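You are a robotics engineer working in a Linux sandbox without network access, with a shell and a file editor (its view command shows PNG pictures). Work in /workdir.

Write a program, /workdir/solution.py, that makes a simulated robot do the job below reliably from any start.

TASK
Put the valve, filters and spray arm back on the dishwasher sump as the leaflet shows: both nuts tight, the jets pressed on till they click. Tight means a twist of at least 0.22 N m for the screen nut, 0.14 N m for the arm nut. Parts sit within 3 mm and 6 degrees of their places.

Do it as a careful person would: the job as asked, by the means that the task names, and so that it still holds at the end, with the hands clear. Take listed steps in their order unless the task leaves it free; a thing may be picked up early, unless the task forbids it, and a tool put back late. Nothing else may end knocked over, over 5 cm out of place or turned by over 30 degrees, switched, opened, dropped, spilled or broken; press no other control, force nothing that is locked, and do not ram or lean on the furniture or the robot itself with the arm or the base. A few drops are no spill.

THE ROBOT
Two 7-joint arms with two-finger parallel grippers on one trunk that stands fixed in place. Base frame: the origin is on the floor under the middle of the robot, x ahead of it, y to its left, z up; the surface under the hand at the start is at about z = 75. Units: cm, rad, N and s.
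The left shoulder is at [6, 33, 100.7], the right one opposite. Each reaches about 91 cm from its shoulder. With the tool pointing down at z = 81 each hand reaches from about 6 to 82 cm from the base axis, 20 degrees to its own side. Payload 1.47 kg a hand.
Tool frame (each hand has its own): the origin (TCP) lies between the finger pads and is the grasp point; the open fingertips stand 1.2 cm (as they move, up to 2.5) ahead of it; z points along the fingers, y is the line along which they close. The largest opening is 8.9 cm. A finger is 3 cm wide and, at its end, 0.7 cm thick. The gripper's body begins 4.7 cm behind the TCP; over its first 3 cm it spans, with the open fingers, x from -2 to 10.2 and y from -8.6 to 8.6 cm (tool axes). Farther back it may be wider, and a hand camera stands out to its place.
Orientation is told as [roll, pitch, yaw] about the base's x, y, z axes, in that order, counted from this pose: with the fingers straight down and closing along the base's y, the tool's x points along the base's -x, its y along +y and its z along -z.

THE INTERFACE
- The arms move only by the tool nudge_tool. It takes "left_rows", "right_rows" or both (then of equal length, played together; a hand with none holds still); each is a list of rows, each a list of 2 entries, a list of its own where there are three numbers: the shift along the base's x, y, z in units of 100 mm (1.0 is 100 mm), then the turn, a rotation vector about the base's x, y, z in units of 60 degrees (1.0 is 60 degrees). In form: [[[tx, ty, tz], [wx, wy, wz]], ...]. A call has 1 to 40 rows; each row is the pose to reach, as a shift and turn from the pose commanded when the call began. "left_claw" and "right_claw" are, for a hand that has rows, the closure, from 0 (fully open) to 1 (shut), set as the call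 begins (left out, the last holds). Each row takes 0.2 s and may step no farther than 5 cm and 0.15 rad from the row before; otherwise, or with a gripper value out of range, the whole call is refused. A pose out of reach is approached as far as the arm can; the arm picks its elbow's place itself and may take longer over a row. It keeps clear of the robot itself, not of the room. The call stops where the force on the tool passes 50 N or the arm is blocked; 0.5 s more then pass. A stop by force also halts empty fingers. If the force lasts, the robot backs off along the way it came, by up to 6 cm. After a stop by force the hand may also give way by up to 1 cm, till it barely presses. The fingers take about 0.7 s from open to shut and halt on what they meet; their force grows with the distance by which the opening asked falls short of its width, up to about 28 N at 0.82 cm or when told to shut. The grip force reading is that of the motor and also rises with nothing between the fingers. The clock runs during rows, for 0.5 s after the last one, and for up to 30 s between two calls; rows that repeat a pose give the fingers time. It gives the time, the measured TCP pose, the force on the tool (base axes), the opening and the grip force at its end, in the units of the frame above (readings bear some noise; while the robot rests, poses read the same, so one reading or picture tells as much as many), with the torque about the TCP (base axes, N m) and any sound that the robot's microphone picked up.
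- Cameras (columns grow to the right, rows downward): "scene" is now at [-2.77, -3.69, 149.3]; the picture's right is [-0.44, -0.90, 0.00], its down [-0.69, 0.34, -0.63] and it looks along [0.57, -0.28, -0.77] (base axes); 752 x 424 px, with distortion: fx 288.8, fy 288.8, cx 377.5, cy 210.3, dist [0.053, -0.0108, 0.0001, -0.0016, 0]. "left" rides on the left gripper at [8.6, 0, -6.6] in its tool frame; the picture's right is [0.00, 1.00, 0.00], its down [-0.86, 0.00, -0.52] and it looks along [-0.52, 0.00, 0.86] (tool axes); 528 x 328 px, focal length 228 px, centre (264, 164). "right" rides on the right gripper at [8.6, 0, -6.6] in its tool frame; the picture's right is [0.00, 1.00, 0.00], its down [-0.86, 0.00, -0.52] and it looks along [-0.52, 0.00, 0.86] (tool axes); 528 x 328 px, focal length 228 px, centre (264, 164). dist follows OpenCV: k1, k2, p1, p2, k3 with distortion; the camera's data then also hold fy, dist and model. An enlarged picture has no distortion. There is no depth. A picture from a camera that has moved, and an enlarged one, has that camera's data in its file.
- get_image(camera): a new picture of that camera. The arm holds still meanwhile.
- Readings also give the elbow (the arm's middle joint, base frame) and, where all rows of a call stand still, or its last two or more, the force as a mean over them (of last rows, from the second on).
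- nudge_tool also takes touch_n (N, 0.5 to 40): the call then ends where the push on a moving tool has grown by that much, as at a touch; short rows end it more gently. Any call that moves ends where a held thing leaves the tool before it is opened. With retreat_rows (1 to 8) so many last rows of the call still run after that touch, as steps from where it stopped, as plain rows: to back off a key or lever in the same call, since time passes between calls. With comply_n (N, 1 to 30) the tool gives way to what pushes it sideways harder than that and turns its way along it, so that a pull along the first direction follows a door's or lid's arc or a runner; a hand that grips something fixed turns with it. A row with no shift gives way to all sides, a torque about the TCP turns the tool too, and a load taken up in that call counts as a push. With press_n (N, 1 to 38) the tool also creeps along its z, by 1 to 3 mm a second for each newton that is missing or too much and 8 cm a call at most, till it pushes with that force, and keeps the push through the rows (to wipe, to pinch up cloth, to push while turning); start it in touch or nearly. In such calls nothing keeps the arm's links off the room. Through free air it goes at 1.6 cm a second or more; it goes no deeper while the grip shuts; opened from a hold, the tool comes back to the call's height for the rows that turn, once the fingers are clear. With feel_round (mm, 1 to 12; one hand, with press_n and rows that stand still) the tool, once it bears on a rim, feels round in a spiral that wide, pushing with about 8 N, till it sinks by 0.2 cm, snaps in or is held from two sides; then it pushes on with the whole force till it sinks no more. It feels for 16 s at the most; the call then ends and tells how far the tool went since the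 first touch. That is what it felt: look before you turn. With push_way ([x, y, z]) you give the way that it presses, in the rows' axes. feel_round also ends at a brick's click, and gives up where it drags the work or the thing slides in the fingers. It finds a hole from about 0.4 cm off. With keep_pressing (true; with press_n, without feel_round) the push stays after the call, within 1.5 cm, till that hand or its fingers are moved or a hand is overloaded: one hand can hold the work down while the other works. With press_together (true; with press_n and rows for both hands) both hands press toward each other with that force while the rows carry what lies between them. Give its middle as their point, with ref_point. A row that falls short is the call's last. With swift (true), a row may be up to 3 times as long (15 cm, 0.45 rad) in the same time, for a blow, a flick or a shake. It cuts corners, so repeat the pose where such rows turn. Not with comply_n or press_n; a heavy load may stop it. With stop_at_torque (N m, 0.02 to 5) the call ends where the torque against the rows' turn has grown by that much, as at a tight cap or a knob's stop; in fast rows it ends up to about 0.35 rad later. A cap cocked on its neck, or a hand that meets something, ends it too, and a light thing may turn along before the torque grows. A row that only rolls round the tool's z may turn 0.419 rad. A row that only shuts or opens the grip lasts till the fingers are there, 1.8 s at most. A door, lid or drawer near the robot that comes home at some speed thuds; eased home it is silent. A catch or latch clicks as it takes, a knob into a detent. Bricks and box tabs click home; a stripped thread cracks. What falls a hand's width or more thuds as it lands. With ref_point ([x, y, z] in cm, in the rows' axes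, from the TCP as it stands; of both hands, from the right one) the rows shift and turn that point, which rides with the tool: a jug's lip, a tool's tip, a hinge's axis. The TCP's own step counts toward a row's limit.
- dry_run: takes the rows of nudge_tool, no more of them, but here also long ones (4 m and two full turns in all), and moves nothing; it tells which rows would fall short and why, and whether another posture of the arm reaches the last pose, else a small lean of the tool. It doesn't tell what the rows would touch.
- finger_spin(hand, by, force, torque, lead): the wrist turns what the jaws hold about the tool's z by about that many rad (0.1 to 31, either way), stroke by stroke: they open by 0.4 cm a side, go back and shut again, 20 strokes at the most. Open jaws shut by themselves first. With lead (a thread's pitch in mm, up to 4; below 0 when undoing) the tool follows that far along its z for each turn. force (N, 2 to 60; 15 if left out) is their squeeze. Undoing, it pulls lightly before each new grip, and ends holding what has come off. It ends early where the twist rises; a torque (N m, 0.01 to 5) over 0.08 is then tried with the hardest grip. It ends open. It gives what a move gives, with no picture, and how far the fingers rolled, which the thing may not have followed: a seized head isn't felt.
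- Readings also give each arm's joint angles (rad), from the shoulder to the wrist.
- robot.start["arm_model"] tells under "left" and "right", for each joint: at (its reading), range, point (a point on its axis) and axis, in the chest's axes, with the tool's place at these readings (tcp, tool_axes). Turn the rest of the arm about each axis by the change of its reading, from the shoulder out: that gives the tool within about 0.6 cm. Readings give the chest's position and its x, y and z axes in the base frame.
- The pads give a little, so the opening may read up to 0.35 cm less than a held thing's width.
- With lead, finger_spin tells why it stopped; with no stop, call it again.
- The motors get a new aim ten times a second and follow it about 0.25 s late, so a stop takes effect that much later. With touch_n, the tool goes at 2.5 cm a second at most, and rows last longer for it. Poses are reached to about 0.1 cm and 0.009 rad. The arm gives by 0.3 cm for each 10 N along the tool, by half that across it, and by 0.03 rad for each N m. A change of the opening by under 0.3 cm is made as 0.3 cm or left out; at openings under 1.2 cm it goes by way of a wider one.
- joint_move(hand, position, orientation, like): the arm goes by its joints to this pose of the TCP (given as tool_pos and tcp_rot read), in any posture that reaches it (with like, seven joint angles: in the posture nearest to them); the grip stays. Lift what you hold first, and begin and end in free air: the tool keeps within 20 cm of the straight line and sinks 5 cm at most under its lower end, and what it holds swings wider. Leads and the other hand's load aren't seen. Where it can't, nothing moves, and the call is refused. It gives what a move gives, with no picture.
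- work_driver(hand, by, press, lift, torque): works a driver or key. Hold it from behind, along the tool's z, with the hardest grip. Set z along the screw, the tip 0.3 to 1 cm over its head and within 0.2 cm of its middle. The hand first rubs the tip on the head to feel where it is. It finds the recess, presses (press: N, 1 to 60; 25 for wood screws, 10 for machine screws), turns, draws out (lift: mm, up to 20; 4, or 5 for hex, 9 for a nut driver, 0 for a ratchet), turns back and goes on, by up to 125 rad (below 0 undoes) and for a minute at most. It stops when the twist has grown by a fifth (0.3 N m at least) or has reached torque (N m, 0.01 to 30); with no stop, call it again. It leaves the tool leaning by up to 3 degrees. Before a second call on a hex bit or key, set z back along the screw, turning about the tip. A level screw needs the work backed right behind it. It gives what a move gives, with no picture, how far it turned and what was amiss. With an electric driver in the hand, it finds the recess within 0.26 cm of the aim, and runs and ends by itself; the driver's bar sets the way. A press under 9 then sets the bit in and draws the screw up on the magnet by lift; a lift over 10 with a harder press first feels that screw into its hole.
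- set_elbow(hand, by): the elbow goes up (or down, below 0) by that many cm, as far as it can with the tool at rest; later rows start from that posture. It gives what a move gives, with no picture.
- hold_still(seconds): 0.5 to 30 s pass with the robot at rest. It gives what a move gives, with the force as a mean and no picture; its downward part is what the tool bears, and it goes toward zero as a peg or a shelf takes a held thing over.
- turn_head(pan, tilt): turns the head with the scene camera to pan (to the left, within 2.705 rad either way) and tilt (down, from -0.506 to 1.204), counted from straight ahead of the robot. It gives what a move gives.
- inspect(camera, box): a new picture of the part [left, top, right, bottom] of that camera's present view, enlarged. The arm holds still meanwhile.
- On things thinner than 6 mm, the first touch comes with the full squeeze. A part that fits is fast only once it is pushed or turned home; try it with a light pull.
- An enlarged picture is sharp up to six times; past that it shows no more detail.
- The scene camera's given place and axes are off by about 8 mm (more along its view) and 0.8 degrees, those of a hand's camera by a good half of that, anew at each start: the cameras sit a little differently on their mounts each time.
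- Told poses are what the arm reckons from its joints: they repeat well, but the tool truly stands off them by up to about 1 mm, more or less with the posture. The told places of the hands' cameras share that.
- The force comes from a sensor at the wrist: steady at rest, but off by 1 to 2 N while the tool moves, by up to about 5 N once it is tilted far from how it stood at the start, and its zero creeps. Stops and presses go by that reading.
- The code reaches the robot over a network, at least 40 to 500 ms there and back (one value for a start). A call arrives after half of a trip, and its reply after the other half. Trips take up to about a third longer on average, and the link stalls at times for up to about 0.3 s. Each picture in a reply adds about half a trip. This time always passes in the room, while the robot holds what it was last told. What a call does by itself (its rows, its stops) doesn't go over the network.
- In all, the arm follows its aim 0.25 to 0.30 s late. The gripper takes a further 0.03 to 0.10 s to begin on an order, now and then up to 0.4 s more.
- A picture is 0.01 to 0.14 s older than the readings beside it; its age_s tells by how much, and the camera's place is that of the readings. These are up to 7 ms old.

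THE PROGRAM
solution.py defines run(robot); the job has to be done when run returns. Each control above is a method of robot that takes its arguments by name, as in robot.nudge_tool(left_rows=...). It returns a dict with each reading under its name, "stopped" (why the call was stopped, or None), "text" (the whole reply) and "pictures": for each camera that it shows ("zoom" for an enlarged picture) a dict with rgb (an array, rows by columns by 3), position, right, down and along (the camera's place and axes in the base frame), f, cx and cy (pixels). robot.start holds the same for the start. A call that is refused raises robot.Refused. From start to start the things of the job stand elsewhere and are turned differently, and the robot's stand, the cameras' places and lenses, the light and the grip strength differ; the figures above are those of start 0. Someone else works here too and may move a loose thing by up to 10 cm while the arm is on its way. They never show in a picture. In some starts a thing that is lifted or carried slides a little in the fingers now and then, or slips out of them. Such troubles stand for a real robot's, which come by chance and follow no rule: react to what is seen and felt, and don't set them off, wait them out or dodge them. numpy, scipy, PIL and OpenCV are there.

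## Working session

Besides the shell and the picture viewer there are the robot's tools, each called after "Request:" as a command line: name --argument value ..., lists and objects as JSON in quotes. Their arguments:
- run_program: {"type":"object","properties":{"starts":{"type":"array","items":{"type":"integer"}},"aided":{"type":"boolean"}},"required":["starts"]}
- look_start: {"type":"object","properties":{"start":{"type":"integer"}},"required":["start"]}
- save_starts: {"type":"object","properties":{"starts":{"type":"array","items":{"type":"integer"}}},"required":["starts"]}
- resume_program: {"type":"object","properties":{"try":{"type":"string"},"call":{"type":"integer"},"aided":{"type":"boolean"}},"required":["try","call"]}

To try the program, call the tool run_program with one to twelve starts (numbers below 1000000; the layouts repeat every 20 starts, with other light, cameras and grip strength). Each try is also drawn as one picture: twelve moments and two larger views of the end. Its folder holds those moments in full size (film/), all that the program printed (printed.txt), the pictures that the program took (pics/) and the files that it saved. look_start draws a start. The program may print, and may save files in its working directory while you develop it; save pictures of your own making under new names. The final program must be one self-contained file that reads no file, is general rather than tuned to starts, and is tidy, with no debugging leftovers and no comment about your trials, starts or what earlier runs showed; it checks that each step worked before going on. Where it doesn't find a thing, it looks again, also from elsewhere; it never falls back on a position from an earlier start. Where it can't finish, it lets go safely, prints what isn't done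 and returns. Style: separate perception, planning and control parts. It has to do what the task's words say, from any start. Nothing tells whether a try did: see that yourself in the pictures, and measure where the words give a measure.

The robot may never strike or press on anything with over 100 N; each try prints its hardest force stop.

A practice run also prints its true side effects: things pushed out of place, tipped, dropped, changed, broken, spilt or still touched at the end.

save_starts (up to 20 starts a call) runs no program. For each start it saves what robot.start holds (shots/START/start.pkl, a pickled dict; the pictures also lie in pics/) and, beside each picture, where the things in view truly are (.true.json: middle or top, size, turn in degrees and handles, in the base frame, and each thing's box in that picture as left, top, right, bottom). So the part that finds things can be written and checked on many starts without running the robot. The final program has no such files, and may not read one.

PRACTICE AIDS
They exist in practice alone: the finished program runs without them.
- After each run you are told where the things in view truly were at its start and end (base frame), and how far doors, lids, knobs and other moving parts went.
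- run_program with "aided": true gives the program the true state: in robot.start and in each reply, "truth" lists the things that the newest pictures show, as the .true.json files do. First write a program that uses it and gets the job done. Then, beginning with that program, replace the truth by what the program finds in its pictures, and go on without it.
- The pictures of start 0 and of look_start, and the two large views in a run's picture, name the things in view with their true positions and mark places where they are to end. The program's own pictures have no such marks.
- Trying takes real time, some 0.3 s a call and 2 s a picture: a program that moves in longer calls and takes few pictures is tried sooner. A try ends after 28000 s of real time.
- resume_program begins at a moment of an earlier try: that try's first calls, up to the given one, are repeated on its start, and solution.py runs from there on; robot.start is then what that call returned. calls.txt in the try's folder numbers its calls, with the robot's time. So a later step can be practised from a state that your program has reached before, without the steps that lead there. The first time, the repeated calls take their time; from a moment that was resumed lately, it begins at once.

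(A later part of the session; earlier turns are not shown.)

Request:
run_program --starts '[0,1,2,3,4,5,6,7,8,9,10,11]' --aided true

```text
start 0: the program ran to its end; ended at 101 s after 80 calls; force stops 0; side effects: none; picture: runs/013_start0/film.png
truly, at the start (base frame, cm): check valve middle [48.3, -29.0, 76.3], turned 135.0 degrees; filter screen middle [94.4, -35.2, 75.9], turned -24.0 degrees; fine filter middle [45.3, -44.7, 77.8], turned -165.0 degrees; coarse filter middle [31.4, -31.6, 78.0], turned -145.0 degrees; thrust ring middle [34.0, -45.8, 75.4], turned -93.0 degrees; spray arm middle [59.7, -20.3, 76.1], turned -178.0 degrees; thrust ring middle [40.1, -20.0, 75.4], turned -177.0 degrees; screen nut middle [39.9, -27.4, 75.9], turned -119.0 degrees; arm nut middle [42.2, -35.6, 76.0], turned 104.0 degrees; spray jet middle [63.8, -49.5, 75.7], turned 20.0 degrees; spray jet middle [32.3, -50.5, 75.7], turned -150.0 degrees; dishwasher leaflet middle [58.9, -65.2, 88.3], turned 179.0 degrees
truly, at the end (base frame, cm): check valve middle [48.3, -29.0, 76.3], turned 135.0 degrees; filter screen middle [94.4, -35.2, 75.9], turned -24.0 degrees; fine filter middle [45.3, -44.7, 77.8], turned -165.0 degrees; coarse filter middle [31.4, -31.6, 78.0], turned -145.0 degrees; thrust ring middle [34.0, -45.8, 75.4], turned -93.0 degrees; spray arm middle [59.7, -20.3, 76.1], turned -178.0 degrees; thrust ring middle [40.1, -20.0, 75.4], turned -177.0 degrees; screen nut middle [39.9, -27.4, 75.9], turned -119.0 degrees; arm nut middle [42.2, -35.6, 76.0], turned 104.0 degrees; spray jet middle [63.8, -49.5, 75.7], turned 20.0 degrees; spray jet middle [32.3, -50.5, 75.7], turned -150.0 degrees; dishwasher leaflet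 middle [58.9, -65.2, 88.3], turned 179.0 degrees

start 1: the program ran to its end; ended at 101 s after 80 calls; force stops 0; side effects: none; picture: runs/013_start1/film.png
truly, at the start (base frame, cm): check valve middle [40.1, -16.3, 76.3], turned 35.0 degrees; filter screen middle [93.0, -28.8, 75.9], turned 8.0 degrees; fine filter middle [50.0, -33.6, 77.8], turned -179.0 degrees; coarse filter middle [38.2, -26.9, 78.0], turned -86.0 degrees; thrust ring middle [45.2, -26.5, 75.4], turned 143.0 degrees; spray arm middle [67.7, -12.7, 76.1], turned -179.0 degrees; thrust ring middle [39.6, -42.2, 75.4], turned -122.0 degrees; screen nut middle [45.5, -54.4, 75.9], turned 135.0 degrees; arm nut middle [34.2, -10.7, 76.0], turned -85.0 degrees; spray jet middle [51.5, -22.0, 75.7], turned 126.0 degrees; spray jet middle [47.7, -8.1, 75.7], turned 162.0 degrees; dishwasher leaflet middle [75.1, -50.2, 88.3], turned -174.0 degrees; dishwasher sump middle [67.0, -27.2, 81.4], turned -180.0 degrees
truly, at the end (base frame, cm): check valve middle [40.1, -16.3, 76.3], turned 35.0 degrees; filter screen middle [93.0, -28.8, 75.9], turned 8.0 degrees; fine filter middle [50.0, -33.6, 77.8], turned -179.0 degrees; coarse filter middle [38.2, -26.9, 78.0], turned -86.0 degrees; thrust ring middle [45.2, -26.5, 75.4], turned 143.0 degrees; spray arm middle [67.7, -12.7, 76.1], turned -179.0 degrees; thrust ring middle [39.6, -42.2, 75.4], turned -122.0 degrees; screen nut middle [45.5, -54.4, 75.9], turned 135.0 degrees; arm nut middle [34.2, -10.7, 76.0], turned -85.0 degrees; spray jet middle [51.5, -22.0, 75.7], turned 126.0 degrees; spray jet middle [47.7, -8.1, 75.7], turned 162.0 degrees; dishwasher sump middle [67.0, -27.2, 81.4], turned -180.0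 degrees
short [47.7 -8.1 87.5] [47.74 -7.94 87.63] [0.536, 0.168, 0.005, 2.112, -0.002, 0.864, 0.541]

start 2: the program ran to its end; ended at 123 s after 80 calls; force stops 0; side effects: none; picture: runs/013_start2/film.png
truly, at the start (base frame, cm): check valve middle [41.0, -11.5, 76.3], turned -171.0 degrees; filter screen middle [90.7, -34.4, 75.9], turned -75.0 degrees; fine filter middle [32.4, -16.2, 77.8], turned 88.0 degrees; coarse filter middle [33.7, -37.7, 78.0], turned 103.0 degrees; thrust ring middle [34.7, -24.5, 75.4], turned 163.0 degrees; spray arm middle [67.0, -17.0, 76.1], turned 180.0 degrees; thrust ring middle [43.1, -19.7, 75.4], turned 138.0 degrees; screen nut middle [50.2, -36.1, 75.9], turned 12.0 degrees; arm nut middle [41.3, -26.5, 76.0], turned 101.0 degrees; spray jet middle [49.7, -23.4, 75.7], turned -82.0 degrees; spray jet middle [49.3, -15.5, 75.7], turned 120.0 degrees; dishwasher sump middle [67.0, -32.2, 81.4], turned -180.0 degrees
truly, at the end (base frame, cm): check valve middle [41.0, -11.5, 76.3], turned -171.0 degrees; filter screen middle [90.7, -34.4, 75.9], turned -75.0 degrees; fine filter middle [32.4, -16.2, 77.8], turned 88.0 degrees; coarse filter middle [33.7, -37.7, 78.0], turned 103.0 degrees; thrust ring middle [34.7, -24.5, 75.4], turned 163.0 degrees; spray arm middle [67.0, -17.0, 76.1], turned 180.0 degrees; thrust ring middle [43.1, -19.7, 75.4], turned 138.0 degrees; screen nut middle [50.2, -36.1, 75.9], turned 12.0 degrees; arm nut middle [41.3, -26.5, 76.0], turned 101.0 degrees; spray jet middle [49.7, -23.4, 75.7], turned -82.0 degrees; spray jet middle [49.3, -15.5, 75.7], turned 120.0 degrees; dishwasher sump middle [67.0, -32.2, 81.4], turned -180.0 degrees

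start 3: the program ran to its end; ended at 96 s after 80 calls; force stops 0; side effects: none; picture: runs/013_start3/film.png
truly, at the start (base frame, cm): check valve middle [42.4, -13.9, 76.3], turned 37.0 degrees; filter screen middle [87.6, -28.5, 75.9], turned -5.0 degrees; fine filter middle [43.2, -46.1, 77.8], turned -159.0 degrees; coarse filter middle [28.2, -35.8, 78.0], turned 25.0 degrees; thrust ring middle [28.2, -28.1, 75.4], turned -36.0 degrees; spray arm middle [62.0, -17.0, 76.1], turned 180.0 degrees; thrust ring middle [29.4, -17.3, 75.4], turned -74.0 degrees; screen nut middle [42.6, -31.2, 75.9], turned -33.0 degrees; arm nut middle [36.5, -21.3, 76.0], turned -49.0 degrees; spray jet middle [39.4, -38.4, 75.7], turned 112.0 degrees; spray jet middle [34.4, -31.8, 75.7], turned 62.0 degrees; dishwasher leaflet middle [71.4, -61.1, 88.3], turned -175.0 degrees; dishwasher sump middle [62.0, -32.2, 81.4], turned -180.0 degrees
truly, at the end (base frame, cm): check valve middle [42.4, -13.9, 76.3], turned 37.0 degrees; filter screen middle [87.6, -28.5, 75.9], turned -5.0 degrees; fine filter middle [43.2, -46.1, 77.8], turned -159.0 degrees; coarse filter middle [28.2, -35.8, 78.0], turned 25.0 degrees; thrust ring middle [28.2, -28.1, 75.4], turned -36.0 degrees; spray arm middle [62.0, -17.0, 76.1], turned 180.0 degrees; thrust ring middle [29.4, -17.3, 75.4], turned -74.0 degrees; screen nut middle [42.6, -31.2, 75.9], turned -33.0 degrees; arm nut middle [36.5, -21.3, 76.0], turned -49.0 degrees; spray jet middle [39.4, -38.4, 75.7], turned 112.0 degrees; spray jet middle [34.4, -31.8, 75.7], turned 62.0 degrees; dishwasher sump middle [62.0, -32.2, 81.4], turned -180.0 degrees

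start 4: the program ran to its end; ended at 111 s after 80 calls; force stops 0; side effects: none; picture: runs/013_start4/film.png
truly, at the start (base frame, cm): check valve middle [31.0, -39.9, 76.3], turned 35.0 degrees; filter screen middle [93.3, -32.1, 75.9], turned 32.0 degrees; fine filter middle [48.5, -36.9, 77.8], turned -167.0 degrees; coarse filter middle [39.1, -30.9, 78.0], turned 106.0 degrees; thrust ring middle [50.7, -23.6, 75.4], turned 99.0 degrees; spray arm middle [62.8, -10.7, 76.1], turned -175.0 degrees; thrust ring middle [31.7, -9.2, 75.4], turned 165.0 degrees; screen nut middle [37.8, -40.2, 75.9], turned -95.0 degrees; arm nut middle [38.2, -19.8, 76.0], turned -57.0 degrees; spray jet middle [40.6, -50.8, 75.7], turned -73.0 degrees; spray jet middle [31.6, -23.3, 75.7], turned -124.0 degrees; dishwasher sump middle [67.0, -27.2, 81.4], turned -180.0 degrees
truly, at the end (base frame, cm): check valve middle [31.0, -39.9, 76.3], turned 35.0 degrees; filter screen middle [93.3, -32.1, 75.9], turned 32.0 degrees; fine filter middle [48.5, -36.9, 77.8], turned -167.0 degrees; coarse filter middle [39.1, -30.9, 78.0], turned 106.0 degrees; thrust ring middle [50.7, -23.6, 75.4], turned 99.0 degrees; spray arm middle [62.8, -10.7, 76.1], turned -175.0 degrees; thrust ring middle [31.7, -9.2, 75.4], turned 165.0 degrees; screen nut middle [37.8, -40.2, 75.9], turned -95.0 degrees; arm nut middle [38.2, -19.8, 76.0], turned -57.0 degrees; spray jet middle [40.6, -50.8, 75.7], turned -73.0 degrees; spray jet middle [31.6, -23.3, 75.7], turned -124.0 degrees

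start 5: the program ran to its end; ended at 117 s after 80 calls; force stops 0; side effects: none; picture: runs/013_start5/film.png
truly, at the start (base frame, cm): check valve middle [37.5, -18.4, 76.3], turned -58.0 degrees; filter screen middle [84.4, -32.8, 75.9], turned -84.0 degrees; fine filter middle [44.4, -27.7, 77.8], turned 112.0 degrees; coarse filter middle [33.9, -24.4, 78.0], turned 159.0 degrees; thrust ring middle [36.4, -36.2, 75.4], turned -120.0 degrees; spray arm middle [66.6, -15.4, 76.1], turned -177.0 degrees; thrust ring middle [23.2, -10.5, 75.4], turned -38.0 degrees; screen nut middle [38.8, -54.2, 75.9], turned 24.0 degrees; arm nut middle [50.2, -46.8, 76.0], turned -95.0 degrees; spray jet middle [39.9, -13.1, 75.7], turned -92.0 degrees; spray jet middle [45.8, -19.1, 75.7], turned -43.0 degrees; dishwasher leaflet middle [68.0, -61.9, 88.3], turned 178.0 degrees; dishwasher sump middle [62.0, -32.2, 81.4], turned -180.0 degrees
truly, at the end (base frame, cm): check valve middle [37.5, -18.4, 76.3], turned -58.0 degrees; filter screen middle [84.4, -32.8, 75.9], turned -84.0 degrees; fine filter middle [44.4, -27.7, 77.8], turned 112.0 degrees; coarse filter middle [33.9, -24.4, 78.0], turned 159.0 degrees; thrust ring middle [36.4, -36.2, 75.4], turned -120.0 degrees; spray arm middle [66.6, -15.4, 76.1], turned -177.0 degrees; thrust ring middle [23.2, -10.5, 75.4], turned -38.0 degrees; screen nut middle [38.8, -54.2, 75.9], turned 24.0 degrees; arm nut middle [50.2, -46.8, 76.0], turned -95.0 degrees; spray jet middle [39.9, -13.1, 75.7], turned -92.0 degrees; spray jet middle [45.8, -19.1, 75.7], turned -43.0 degrees; dishwasher sump middle [62.0, -32.2, 81.4], turned -180.0 degrees

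start 6: the program ran to its end; ended at 95 s after 80 calls; force stops 0; side effects: none; picture: runs/013_start6/film.png
truly, at the start (base frame, cm): check valve middle [34.9, -13.6, 76.3], turned 28.0 degrees; filter screen middle [92.9, -32.8, 75.9], turned -79.0 degrees; fine filter middle [49.1, -34.2, 77.8], turned -172.0 degrees; coarse filter middle [34.0, -41.8, 78.0], turned 157.0 degrees; thrust ring middle [50.1, -27.4, 75.4], turned -1.0 degrees; spray arm middle [65.2, -11.9, 76.1], turned 180.0 degrees; thrust ring middle [32.9, -26.0, 75.4], turned -49.0 degrees; screen nut middle [43.4, -25.4, 75.9], turned 26.0 degrees; arm nut middle [45.1, -17.6, 76.0], turned 115.0 degrees; spray jet middle [83.1, -7.4, 75.7], turned -163.0 degrees; spray jet middle [45.7, -48.7, 75.7], turned 111.0 degrees; dishwasher leaflet middle [70.1, -58.5, 88.3], turned -177.0 degrees; dishwasher sump middle [67.0, -27.2, 81.4], turned -180.0 degrees
truly, at the end (base frame, cm): check valve middle [34.9, -13.6, 76.3], turned 28.0 degrees; filter screen middle [92.9, -32.8, 75.9], turned -79.0 degrees; fine filter middle [49.1, -34.2, 77.8], turned -172.0 degrees; coarse filter middle [34.0, -41.8, 78.0], turned 157.0 degrees; thrust ring middle [50.1, -27.4, 75.4], turned -1.0 degrees; spray arm middle [65.2, -11.9, 76.1], turned 180.0 degrees; thrust ring middle [32.9, -26.0, 75.4], turned -49.0 degrees; screen nut middle [43.4, -25.4, 75.9], turned 26.0 degrees; arm nut middle [45.1, -17.6, 76.0], turned 115.0 degrees; spray jet middle [83.1, -7.4, 75.7], turned -163.0 degrees; spray jet middle [45.7, -48.7, 75.7], turned 111.0 degrees; dishwasher leaflet middle [70.1, -58.5, 88.3], turned -177.0 degrees; dishwasher sump middle [67.0, -27.2, 81.4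], turned -180.0 degrees

start 7: the program ran to its end; ended at 94 s after 80 calls; force stops 0; side effects: none; picture: runs/013_start7/film.png
truly, at the start (base frame, cm): check valve middle [41.8, -15.5, 76.3], turned 119.0 degrees; filter screen middle [85.8, -31.8, 75.9], turned 96.0 degrees; fine filter middle [40.7, -49.2, 77.8], turned 15.0 degrees; coarse filter middle [26.5, -39.9, 78.0], turned 107.0 degrees; thrust ring middle [33.9, -27.1, 75.4], turned 93.0 degrees; spray arm middle [61.1, -17.8, 76.1], turned -179.0 degrees; thrust ring middle [27.0, -15.8, 75.4], turned 160.0 degrees; screen nut middle [42.8, -35.6, 75.9], turned 22.0 degrees; arm nut middle [34.1, -16.2, 76.0], turned 85.0 degrees; spray jet middle [31.5, -21.4, 75.7], turned 36.0 degrees; spray jet middle [35.6, -42.8, 75.7], turned -76.0 degrees; dishwasher leaflet middle [73.9, -61.7, 88.3], turned -159.0 degrees; dishwasher sump middle [62.0, -32.2, 81.4], turned -180.0 degrees
truly, at the end (base frame, cm): check valve middle [41.8, -15.5, 76.3], turned 119.0 degrees; filter screen middle [85.8, -31.8, 75.9], turned 96.0 degrees; fine filter middle [40.7, -49.2, 77.8], turned 15.0 degrees; coarse filter middle [26.5, -39.9, 78.0], turned 107.0 degrees; thrust ring middle [33.9, -27.1, 75.4], turned 93.0 degrees; spray arm middle [61.1, -17.8, 76.1], turned -179.0 degrees; thrust ring middle [27.0, -15.8, 75.4], turned 160.0 degrees; screen nut middle [42.8, -35.6, 75.9], turned 22.0 degrees; arm nut middle [34.1, -16.2, 76.0], turned 85.0 degrees; spray jet middle [31.5, -21.4, 75.7], turned 36.0 degrees; spray jet middle [35.6, -42.8, 75.7], turned -76.0 degrees; dishwasher sump middle [62.0, -32.2, 81.4], turned -180.0 degrees

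start 8: the program ran to its end; ended at 96 s after 80 calls; force stops 0; side effects: none; picture: runs/013_start8/film.png
truly, at the start (base frame, cm): check valve middle [39.8, -26.0, 76.3], turned -10.0 degrees; filter screen middle [88.5, -33.3, 75.9], turned 35.0 degrees; fine filter middle [35.2, -51.2, 77.8], turned 75.0 degrees; coarse filter middle [43.6, -35.7, 78.0], turned 110.0 degrees; thrust ring middle [25.7, -16.6, 75.4], turned 99.0 degrees; spray arm middle [60.7, -16.6, 76.1], turned 176.0 degrees; thrust ring middle [37.6, -18.5, 75.4], turned -108.0 degrees; screen nut middle [30.7, -23.4, 75.9], turned 180.0 degrees; arm nut middle [28.8, -32.1, 76.0], turned -167.0 degrees; spray jet middle [36.2, -34.2, 75.7], turned -97.0 degrees; spray jet middle [36.8, -42.3, 75.7], turned 49.0 degrees; dishwasher sump middle [62.0, -32.2, 81.4], turned -180.0 degrees; dishwasher leaflet middle [63.1, -61.0, 88.3], turned 166.0 degrees
truly, at the end (base frame, cm): check valve middle [39.8, -26.0, 76.3], turned -10.0 degrees; filter screen middle [88.5, -33.3, 75.9], turned 35.0 degrees; fine filter middle [35.2, -51.2, 77.8], turned 75.0 degrees; coarse filter middle [43.6, -35.7, 78.0], turned 110.0 degrees; thrust ring middle [25.7, -16.6, 75.4], turned 99.0 degrees; spray arm middle [60.7, -16.6, 76.1], turned 176.0 degrees; thrust ring middle [37.6, -18.5, 75.4], turned -108.0 degrees; screen nut middle [30.7, -23.4, 75.9], turned 180.0 degrees; arm nut middle [28.8, -32.1, 76.0], turned -167.0 degrees; spray jet middle [36.2, -34.2, 75.7], turned -97.0 degrees; spray jet middle [36.8, -42.3, 75.7], turned 49.0 degrees; dishwasher leaflet middle [63.1, -61.0, 88.3], turned 166.0 degrees; dishwasher sump middle [62.0, -32.2, 81.4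], turned -180.0 degrees

start 9: the program ran to its end; ended at 103 s after 80 calls; force stops 0; side effects: none; picture: runs/013_start9/film.png
truly, at the start (base frame, cm): check valve middle [41.8, -10.9, 76.3], turned 41.0 degrees; filter screen middle [91.7, -28.2, 75.9], turned -87.0 degrees; fine filter middle [50.0, -36.3, 77.8], turned 168.0 degrees; coarse filter middle [46.0, -56.1, 78.0], turned 140.0 degrees; thrust ring middle [46.5, -19.5, 75.4], turned 35.0 degrees; spray arm middle [67.4, -10.1, 76.1], turned 177.0 degrees; thrust ring middle [49.5, -27.0, 75.4], turned -167.0 degrees; screen nut middle [36.5, -22.0, 75.9], turned -133.0 degrees; arm nut middle [35.7, -44.5, 76.0], turned 109.0 degrees; spray jet middle [40.6, -15.6, 75.7], turned -165.0 degrees; spray jet middle [37.6, -9.8, 75.7], turned -4.0 degrees; dishwasher sump middle [67.0, -27.2, 81.4], turned -180.0 degrees
truly, at the end (base frame, cm): check valve middle [41.8, -10.9, 76.3], turned 41.0 degrees; filter screen middle [91.7, -28.2, 75.9], turned -87.0 degrees; fine filter middle [50.0, -36.3, 77.8], turned 168.0 degrees; coarse filter middle [46.0, -56.1, 78.0], turned 140.0 degrees; thrust ring middle [46.5, -19.5, 75.4], turned 35.0 degrees; spray arm middle [67.4, -10.1, 76.1], turned 177.0 degrees; thrust ring middle [49.5, -27.0, 75.4], turned -167.0 degrees; screen nut middle [36.5, -22.0, 75.9], turned -133.0 degrees; arm nut middle [35.7, -44.5, 76.0], turned 109.0 degrees; spray jet middle [40.6, -15.6, 75.7], turned -165.0 degrees; spray jet middle [37.6, -9.8, 75.7], turned -4.0 degrees

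start 10: the program ran to its end; ended at 101 s after 80 calls; force stops 0; side effects: none; picture: runs/013_start10/film.png
truly, at the start (base frame, cm): check valve middle [46.6, -42.7, 76.3], turned 119.0 degrees; filter screen middle [88.8, -38.3, 75.9], turned 73.0 degrees; fine filter middle [35.6, -59.9, 77.8], turned 156.0 degrees; coarse filter middle [43.9, -33.1, 78.0], turned 25.0 degrees; thrust ring middle [32.0, -22.6, 75.4], turned 134.0 degrees; spray arm middle [60.2, -21.4, 76.1], turned -178.0 degrees; thrust ring middle [39.6, -26.3, 75.4], turned 170.0 degrees; screen nut middle [33.8, -34.7, 75.9], turned 101.0 degrees; arm nut middle [32.0, -49.1, 76.0], turned 102.0 degrees; spray jet middle [33.6, -40.3, 75.7], turned 87.0 degrees; spray jet middle [40.3, -42.3, 75.7], turned 128.0 degrees; dishwasher leaflet middle [62.6, -66.6, 88.3], turned -176.0 degrees
truly, at the end (base frame, cm): check valve middle [46.6, -42.7, 76.3], turned 119.0 degrees; filter screen middle [88.8, -38.3, 75.9], turned 73.0 degrees; fine filter middle [35.6, -59.9, 77.8], turned 156.0 degrees; coarse filter middle [43.9, -33.1, 78.0], turned 25.0 degrees; thrust ring middle [32.0, -22.6, 75.4], turned 134.0 degrees; spray arm middle [60.2, -21.4, 76.1], turned -178.0 degrees; thrust ring middle [39.6, -26.3, 75.4], turned 170.0 degrees; screen nut middle [33.8, -34.7, 75.9], turned 101.0 degrees; arm nut middle [32.0, -49.1, 76.0], turned 102.0 degrees; spray jet middle [33.6, -40.3, 75.7], turned 87.0 degrees; spray jet middle [40.3, -42.3, 75.7], turned 128.0 degrees; dishwasher sump middle [62.0, -37.2, 81.4], turned -180.0 degrees; dishwasher leaflet middle [62.6, -66.6, 88.3], turned -176.0 degrees

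start 11: the program ran to its end; ended at 100 s after 80 calls; force stops 0; side effects: none; picture: runs/013_start11/film.png
truly, at the start (base frame, cm): check valve middle [34.7, -10.0, 76.3], turned -178.0 degrees; filter screen middle [94.1, -24.2, 75.9], turned -21.0 degrees; fine filter middle [48.9, -40.4, 77.8], turned 176.0 degrees; coarse filter middle [35.8, -30.2, 78.0], turned 2.0 degrees; thrust ring middle [39.7, -16.6, 75.4], turned 21.0 degrees; spray arm middle [64.3, -11.5, 76.1], turned 176.0 degrees; thrust ring middle [43.0, -22.8, 75.4], turned 103.0 degrees; screen nut middle [33.0, -47.4, 75.9], turned -175.0 degrees; arm nut middle [29.6, -25.4, 76.0], turned -178.0 degrees; spray jet middle [57.6, -41.6, 75.7], turned -4.0 degrees; spray jet middle [51.7, -25.0, 75.7], turned -177.0 degrees; dishwasher sump middle [67.0, -27.2, 81.4], turned -180.0 degrees
truly, at the end (base frame, cm): check valve middle [34.7, -10.0, 76.3], turned -178.0 degrees; filter screen middle [94.1, -24.2, 75.9], turned -21.0 degrees; fine filter middle [48.9, -40.4, 77.8], turned 176.0 degrees; coarse filter middle [35.8, -30.2, 78.0], turned 2.0 degrees; thrust ring middle [39.7, -16.6, 75.4], turned 21.0 degrees; spray arm middle [64.3, -11.5, 76.1], turned 176.0 degrees; thrust ring middle [43.0, -22.8, 75.4], turned 103.0 degrees; screen nut middle [33.0, -47.4, 75.9], turned -175.0 degrees; arm nut middle [29.6, -25.4, 76.0], turned -178.0 degrees; spray jet middle [57.6, -41.6, 75.7], turned -4.0 degrees; spray jet middle [51.7, -25.0, 75.7], turned -177.0 degrees; dishwasher sump middle [67.0, -27.2, 81.4], turned -180.0 degrees; dishwasher leaflet middle [63.9, -57.7, 88.3], turned 173.0 degrees
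```

```bash
cd /workdir; ls; ls dev runs | head -100; cat dev/base.py
```

```text
dev
pics
runs
shots
solution.py
start0
dev:
ba0.py
ba1.py
base.py
g.py
g5.pkl
k.py
lay.py
mont.py
r2.py
sheet.py
vis0.py
x1.py
x2.py
x3.py
x4.py

runs:
002_start1
003_start5
004_start5
005_start5
006_start5
007_start5
008_start5
009_start5
010_start5
011_start5
012_start5
013_start0
013_start1
013_start10
013_start11
013_start2
013_start3
013_start4
013_start5
013_start6
013_start7
013_start8
013_start9
import numpy as np, cv2, pickle, os, time
from scipy.spatial.transform import Rotation as Rot

R_DOWN = np.diag([-1.0, 1.0, -1.0])
def rpy2R(r): return Rot.from_euler('xyz', r).as_matrix() @ R_DOWN
def R2rpy(R): return Rot.from_matrix(R @ R_DOWN.T).as_euler('xyz')
def down(yaw=0, pitch=0, roll=0):
    """yaw about z after pitch/roll, degrees"""
    return rpy2R(np.radians([roll, pitch, yaw]))

class Arm:
    def __init__(s, robot, hand):
        s.r = robot; s.h = hand
        st = robot.start
        s.p = np.array(st[hand+'_tool_pos'], float); s.R = rpy2R(st[hand+'_tcp_rot'])
        s.last = st
    def sync(s, out):
        s.last = out
        s.p = np.array(out[s.h+'_tool_pos'], float); s.R = rpy2R(out[s.h+'_tcp_rot'])
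    def rows(s, p, R, step=4.0, rstep=0.14, n=None):
        d = np.asarray(p, float) - s.p
        w = Rot.from_matrix(R @ s.R.T).as_rotvec()
        if n is None:
            n = max(1, int(np.ceil(np.linalg.norm(d)/step)), int(np.ceil(np.linalg.norm(w)/rstep)))
        return [[(d*k/n/10).tolist(), (w*k/n/(np.pi/3)).tolist()] for k in range(1, n+1)]
    def move(s, p=None, R=None, claw=None, step=4.0, hold=0, n=None, **kw):
        p = s.p if p is None else np.asarray(p, float); R = s.R if R is None else R
        rows = s.rows(p, R, step, n=n); rows += [rows[-1]]*hold
        a = {s.h+'_rows': rows}
        if claw is not None: a[s.h+'_claw'] = claw
        out = s.r.nudge_tool(**a, **kw)
        s.last = out
        if out['stopped']: s.sync(out)
        else: s.p = p.copy(); s.R = R.copy()
        return out
    def show(s, tag=''):
        o = s.last; h = s.h
        print(tag, 't', o['time_s'], 'pos', o[h+'_tool_pos'], 'rot', o[h+'_tcp_rot'], 'F', o[h+'_ft_force'], 'T', o[h+'_wrist_torque'], 'open', o[h+'_opening'], o[h+'_grip_force'], 'q', o[h+'_joint angles'], 'stop', o['stopped'])

def mosaic(robot, cam, box, k=6):
    """k-times enlarged picture of box, from tiles; returns a picture dict"""
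    w, h = 528/k, 328/k
    l, t, r, b = box
    nx = int(np.ceil((r-l)/(w-1))); ny = int(np.ceil((b-t)/(h-1)))
    W = int((r-l)*k); H = int((b-t)*k)
    big = np.zeros((H, W, 3), np.uint8)
    f = 227.8*k; cx = (264-l)*k; cy = (164-t)*k
    for j in range(ny):
        for i in range(nx):
            x0 = min(l+i*(w-1), 528-w); y0 = min(t+j*(h-1), 328-h)
            z = robot.inspect(camera=cam, box=[x0, y0, x0+w, y0+h])['pictures']['zoom']
            s = f/z['f']
            M = np.array([[s, 0, cx-s*z['cx']], [0, s, cy-s*z['cy']]])
            im = cv2.warpAffine(z['rgb'], M, (W, H)); m = cv2.warpAffine(np.full(z['rgb'].shape[:2], 255, np.uint8), M, (W, H)) > 250
            big[m] = im[m]
    p = dict(z); p.update(rgb=big, f=f, cx=cx, cy=cy)
    return p
def save(name, p):
    cv2.imwrite(name+'.png', p['rgb'][:, :, ::-1]); pickle.dump(p, open(name+'.pkl', 'wb'))

def project(p, X):
    d = np.asarray(X, float) - p['position']
    z = d @ p['along']
    return np.stack([p['cx'] + p['f']*(d @ p['right'])/z, p['cy'] + p['f']*(d @ p['down'])/z], -1)
def campose(arm):
    R = arm.R
    return dict(position=arm.p + R @ [8.6, 0, -6.6], right=R @ [0, 1, 0], down=R @ [-0.8555, 0, -0.5178], along=R @ [-0.5178, 0, 0.8555], f=227.8, cx=264, cy=164)
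def zoom_at(robot, arm, X, k=6, name=None):
    u = project(campose(arm), X); w, h = 528/k, 328/k
    x0 = float(np.clip(u[0]-w/2, 0, 528-w)); y0 = float(np.clip(u[1]-h/2, 0, 328-h))
    z = robot.inspect(camera=arm.h, box=[x0, y0, x0+w, y0+h])['pictures']['zoom']
    z['tcp'] = np.array(arm.last[arm.h+'_tool_pos']); z['rpy'] = np.array(arm.last[arm.h+'_tcp_rot'])
    if name: save(name, z)
    return z
def T(robot, name, i=0):
    return [t for t in robot.start['truth'] if t['name'] == name][i]

class Kin:
    def __init__(s, start, hand):
        m = start['arm_model'][hand]
        s.at = np.array(m['at']); s.lim = np.array(m['range'])
        C = np.array(start['chest axes']).T; c = np.array(start['chest position'])
        s.pts = np.array(m['point']) @ C.T + c; s.ax = np.array(m['axis']) @ C.T
        s.ax /= np.linalg.norm(s.ax, axis=1)[:, None]
        s.p0 = C @ m['tcp'] + c; s.R0 = Rot.from_matrix(C @ np.array(m['tool_axes']).T).as_matrix()
        s.side = 1 if hand == 'right' else -1
    def fk(s, q):
        R = np.eye(3); t = np.zeros(3); P = []; A = []
        for i in range(7):
            P.append(R @ s.pts[i] + t); A.append(R @ s.ax[i])
            Ri = cv2.Rodrigues(s.ax[i]*(q[i]-s.at[i]))[0]
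            t = t + R @ (s.pts[i] - Ri @ s.pts[i]); R = R @ Ri
        return R @ s.p0 + t, R @ s.R0, np.array(P), np.array(A)
    def ik(s, p, R, q0=None):
        d = p - s.pts[0]; head = np.arctan2(d[1], d[0])
        yaw = np.arctan2(-R[1, 0], -R[0, 0])
        q7 = np.pi - (yaw-head) % (2*np.pi)
        pref = np.array([s.side*head, 0.4, 0, 1.3, 0, 1.0, s.side*q7])
        q = pref.copy() if q0 is None else np.array(q0, float)
        for it in range(150):
            pp, RR, P, A = s.fk(q)
            e = np.r_[p-pp, 20*cv2.Rodrigues(R @ RR.T)[0].ravel()]
            J = np.vstack([np.cross(A, pp-P).T, 20*A.T])
            Ji = J.T @ np.linalg.inv(J @ J.T + (0.05+0.3*np.linalg.norm(e))*np.eye(6))
            z = np.zeros(7); z[2] = -q[2]
            dq = Ji @ e + 0.5*(z - Ji @ (J @ z))
            q = np.clip(q + dq*min(1, 0.4/max(1e-9, np.abs(dq).max())), s.lim[:, 0]+0.03, s.lim[:, 1]-0.03)
            if np.linalg.norm(e) < 0.01 and np.abs(dq).max() < 2e-3: break
        return q, np.linalg.norm(e)
def jmove(arm, p, R):
    if not hasattr(arm, 'kin'): arm.kin = Kin(arm.r.start if 'arm_model' in arm.r.start else pickle.load(open('/workdir/shots/5/start.pkl','rb')), arm.h)
    q, e = arm.kin.ik(np.array(p, float), R)
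    out = arm.r.joint_move(hand=arm.h, position=[float(v) for v in p], orientation=R2rpy(R).tolist(), like=q.tolist())
    arm.last = out; arm.p = np.array(p, float); arm.R = R
    return out, q, e

def tip(w): return float(np.sqrt(5.5**2-(w/2-0.9)**2)-3.0)
def claw(w): return float(np.clip(1-w/8.88,0,1))
def go(A, p=None, R=None, **kw):
    A.sync(A.last); o = A.move(p, R, **kw); A.sync(o); return o
def fine(A, p, R):
    for i in range(3):
        go(A, p, R)
        if np.linalg.norm(A.p-p) < 0.025: break
def say(A, tag):
    o=A.last; h=A.h
    extra=[l for l in o['text'].split('\n') if not l.startswith(('left','right','chest','head','time_s'))]
    print(tag, o['time_s'], o[h+'_tool_pos'], o[h+'_tcp_rot'], 'F', o[h+'_ft_force'], 'T', o[h+'_wrist_torque'], 'w', o[h+'_opening'], o[h+'_grip_force'], extra or '')
def tr(robot, *names):
    o = robot.get_image(camera='right')
    print('   ', [(t['name'], t['centre'], t['yaw'], t['tilt']) for t in o['truth'] if t['name'] in names])
def pick(A, xy, ztip, w, yaw, pre=1.5, up=95):
    R=down(yaw); z=ztip+tip(w)
    go(A, [*A.p[:2], max(up,A.p[2])], claw=claw(w+pre))
    jmove(A, [*xy, up], R); fine(A, np.array([*xy, z+4]), R)
    go(A, [*xy, z], R, step=1, touch_n=5); say(A,'down')
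    go(A, claw=1, hold=4); say(A,'grip')
    go(A, [*xy, up], R); say(A,'lift')
def lower(A, xy, z0, z1, R, n=4):
    fine(A, np.array([*xy, z0]), R); say(A,'over')
    go(A, [*xy, z1], R, step=0.3, touch_n=n); say(A,'lower')
```

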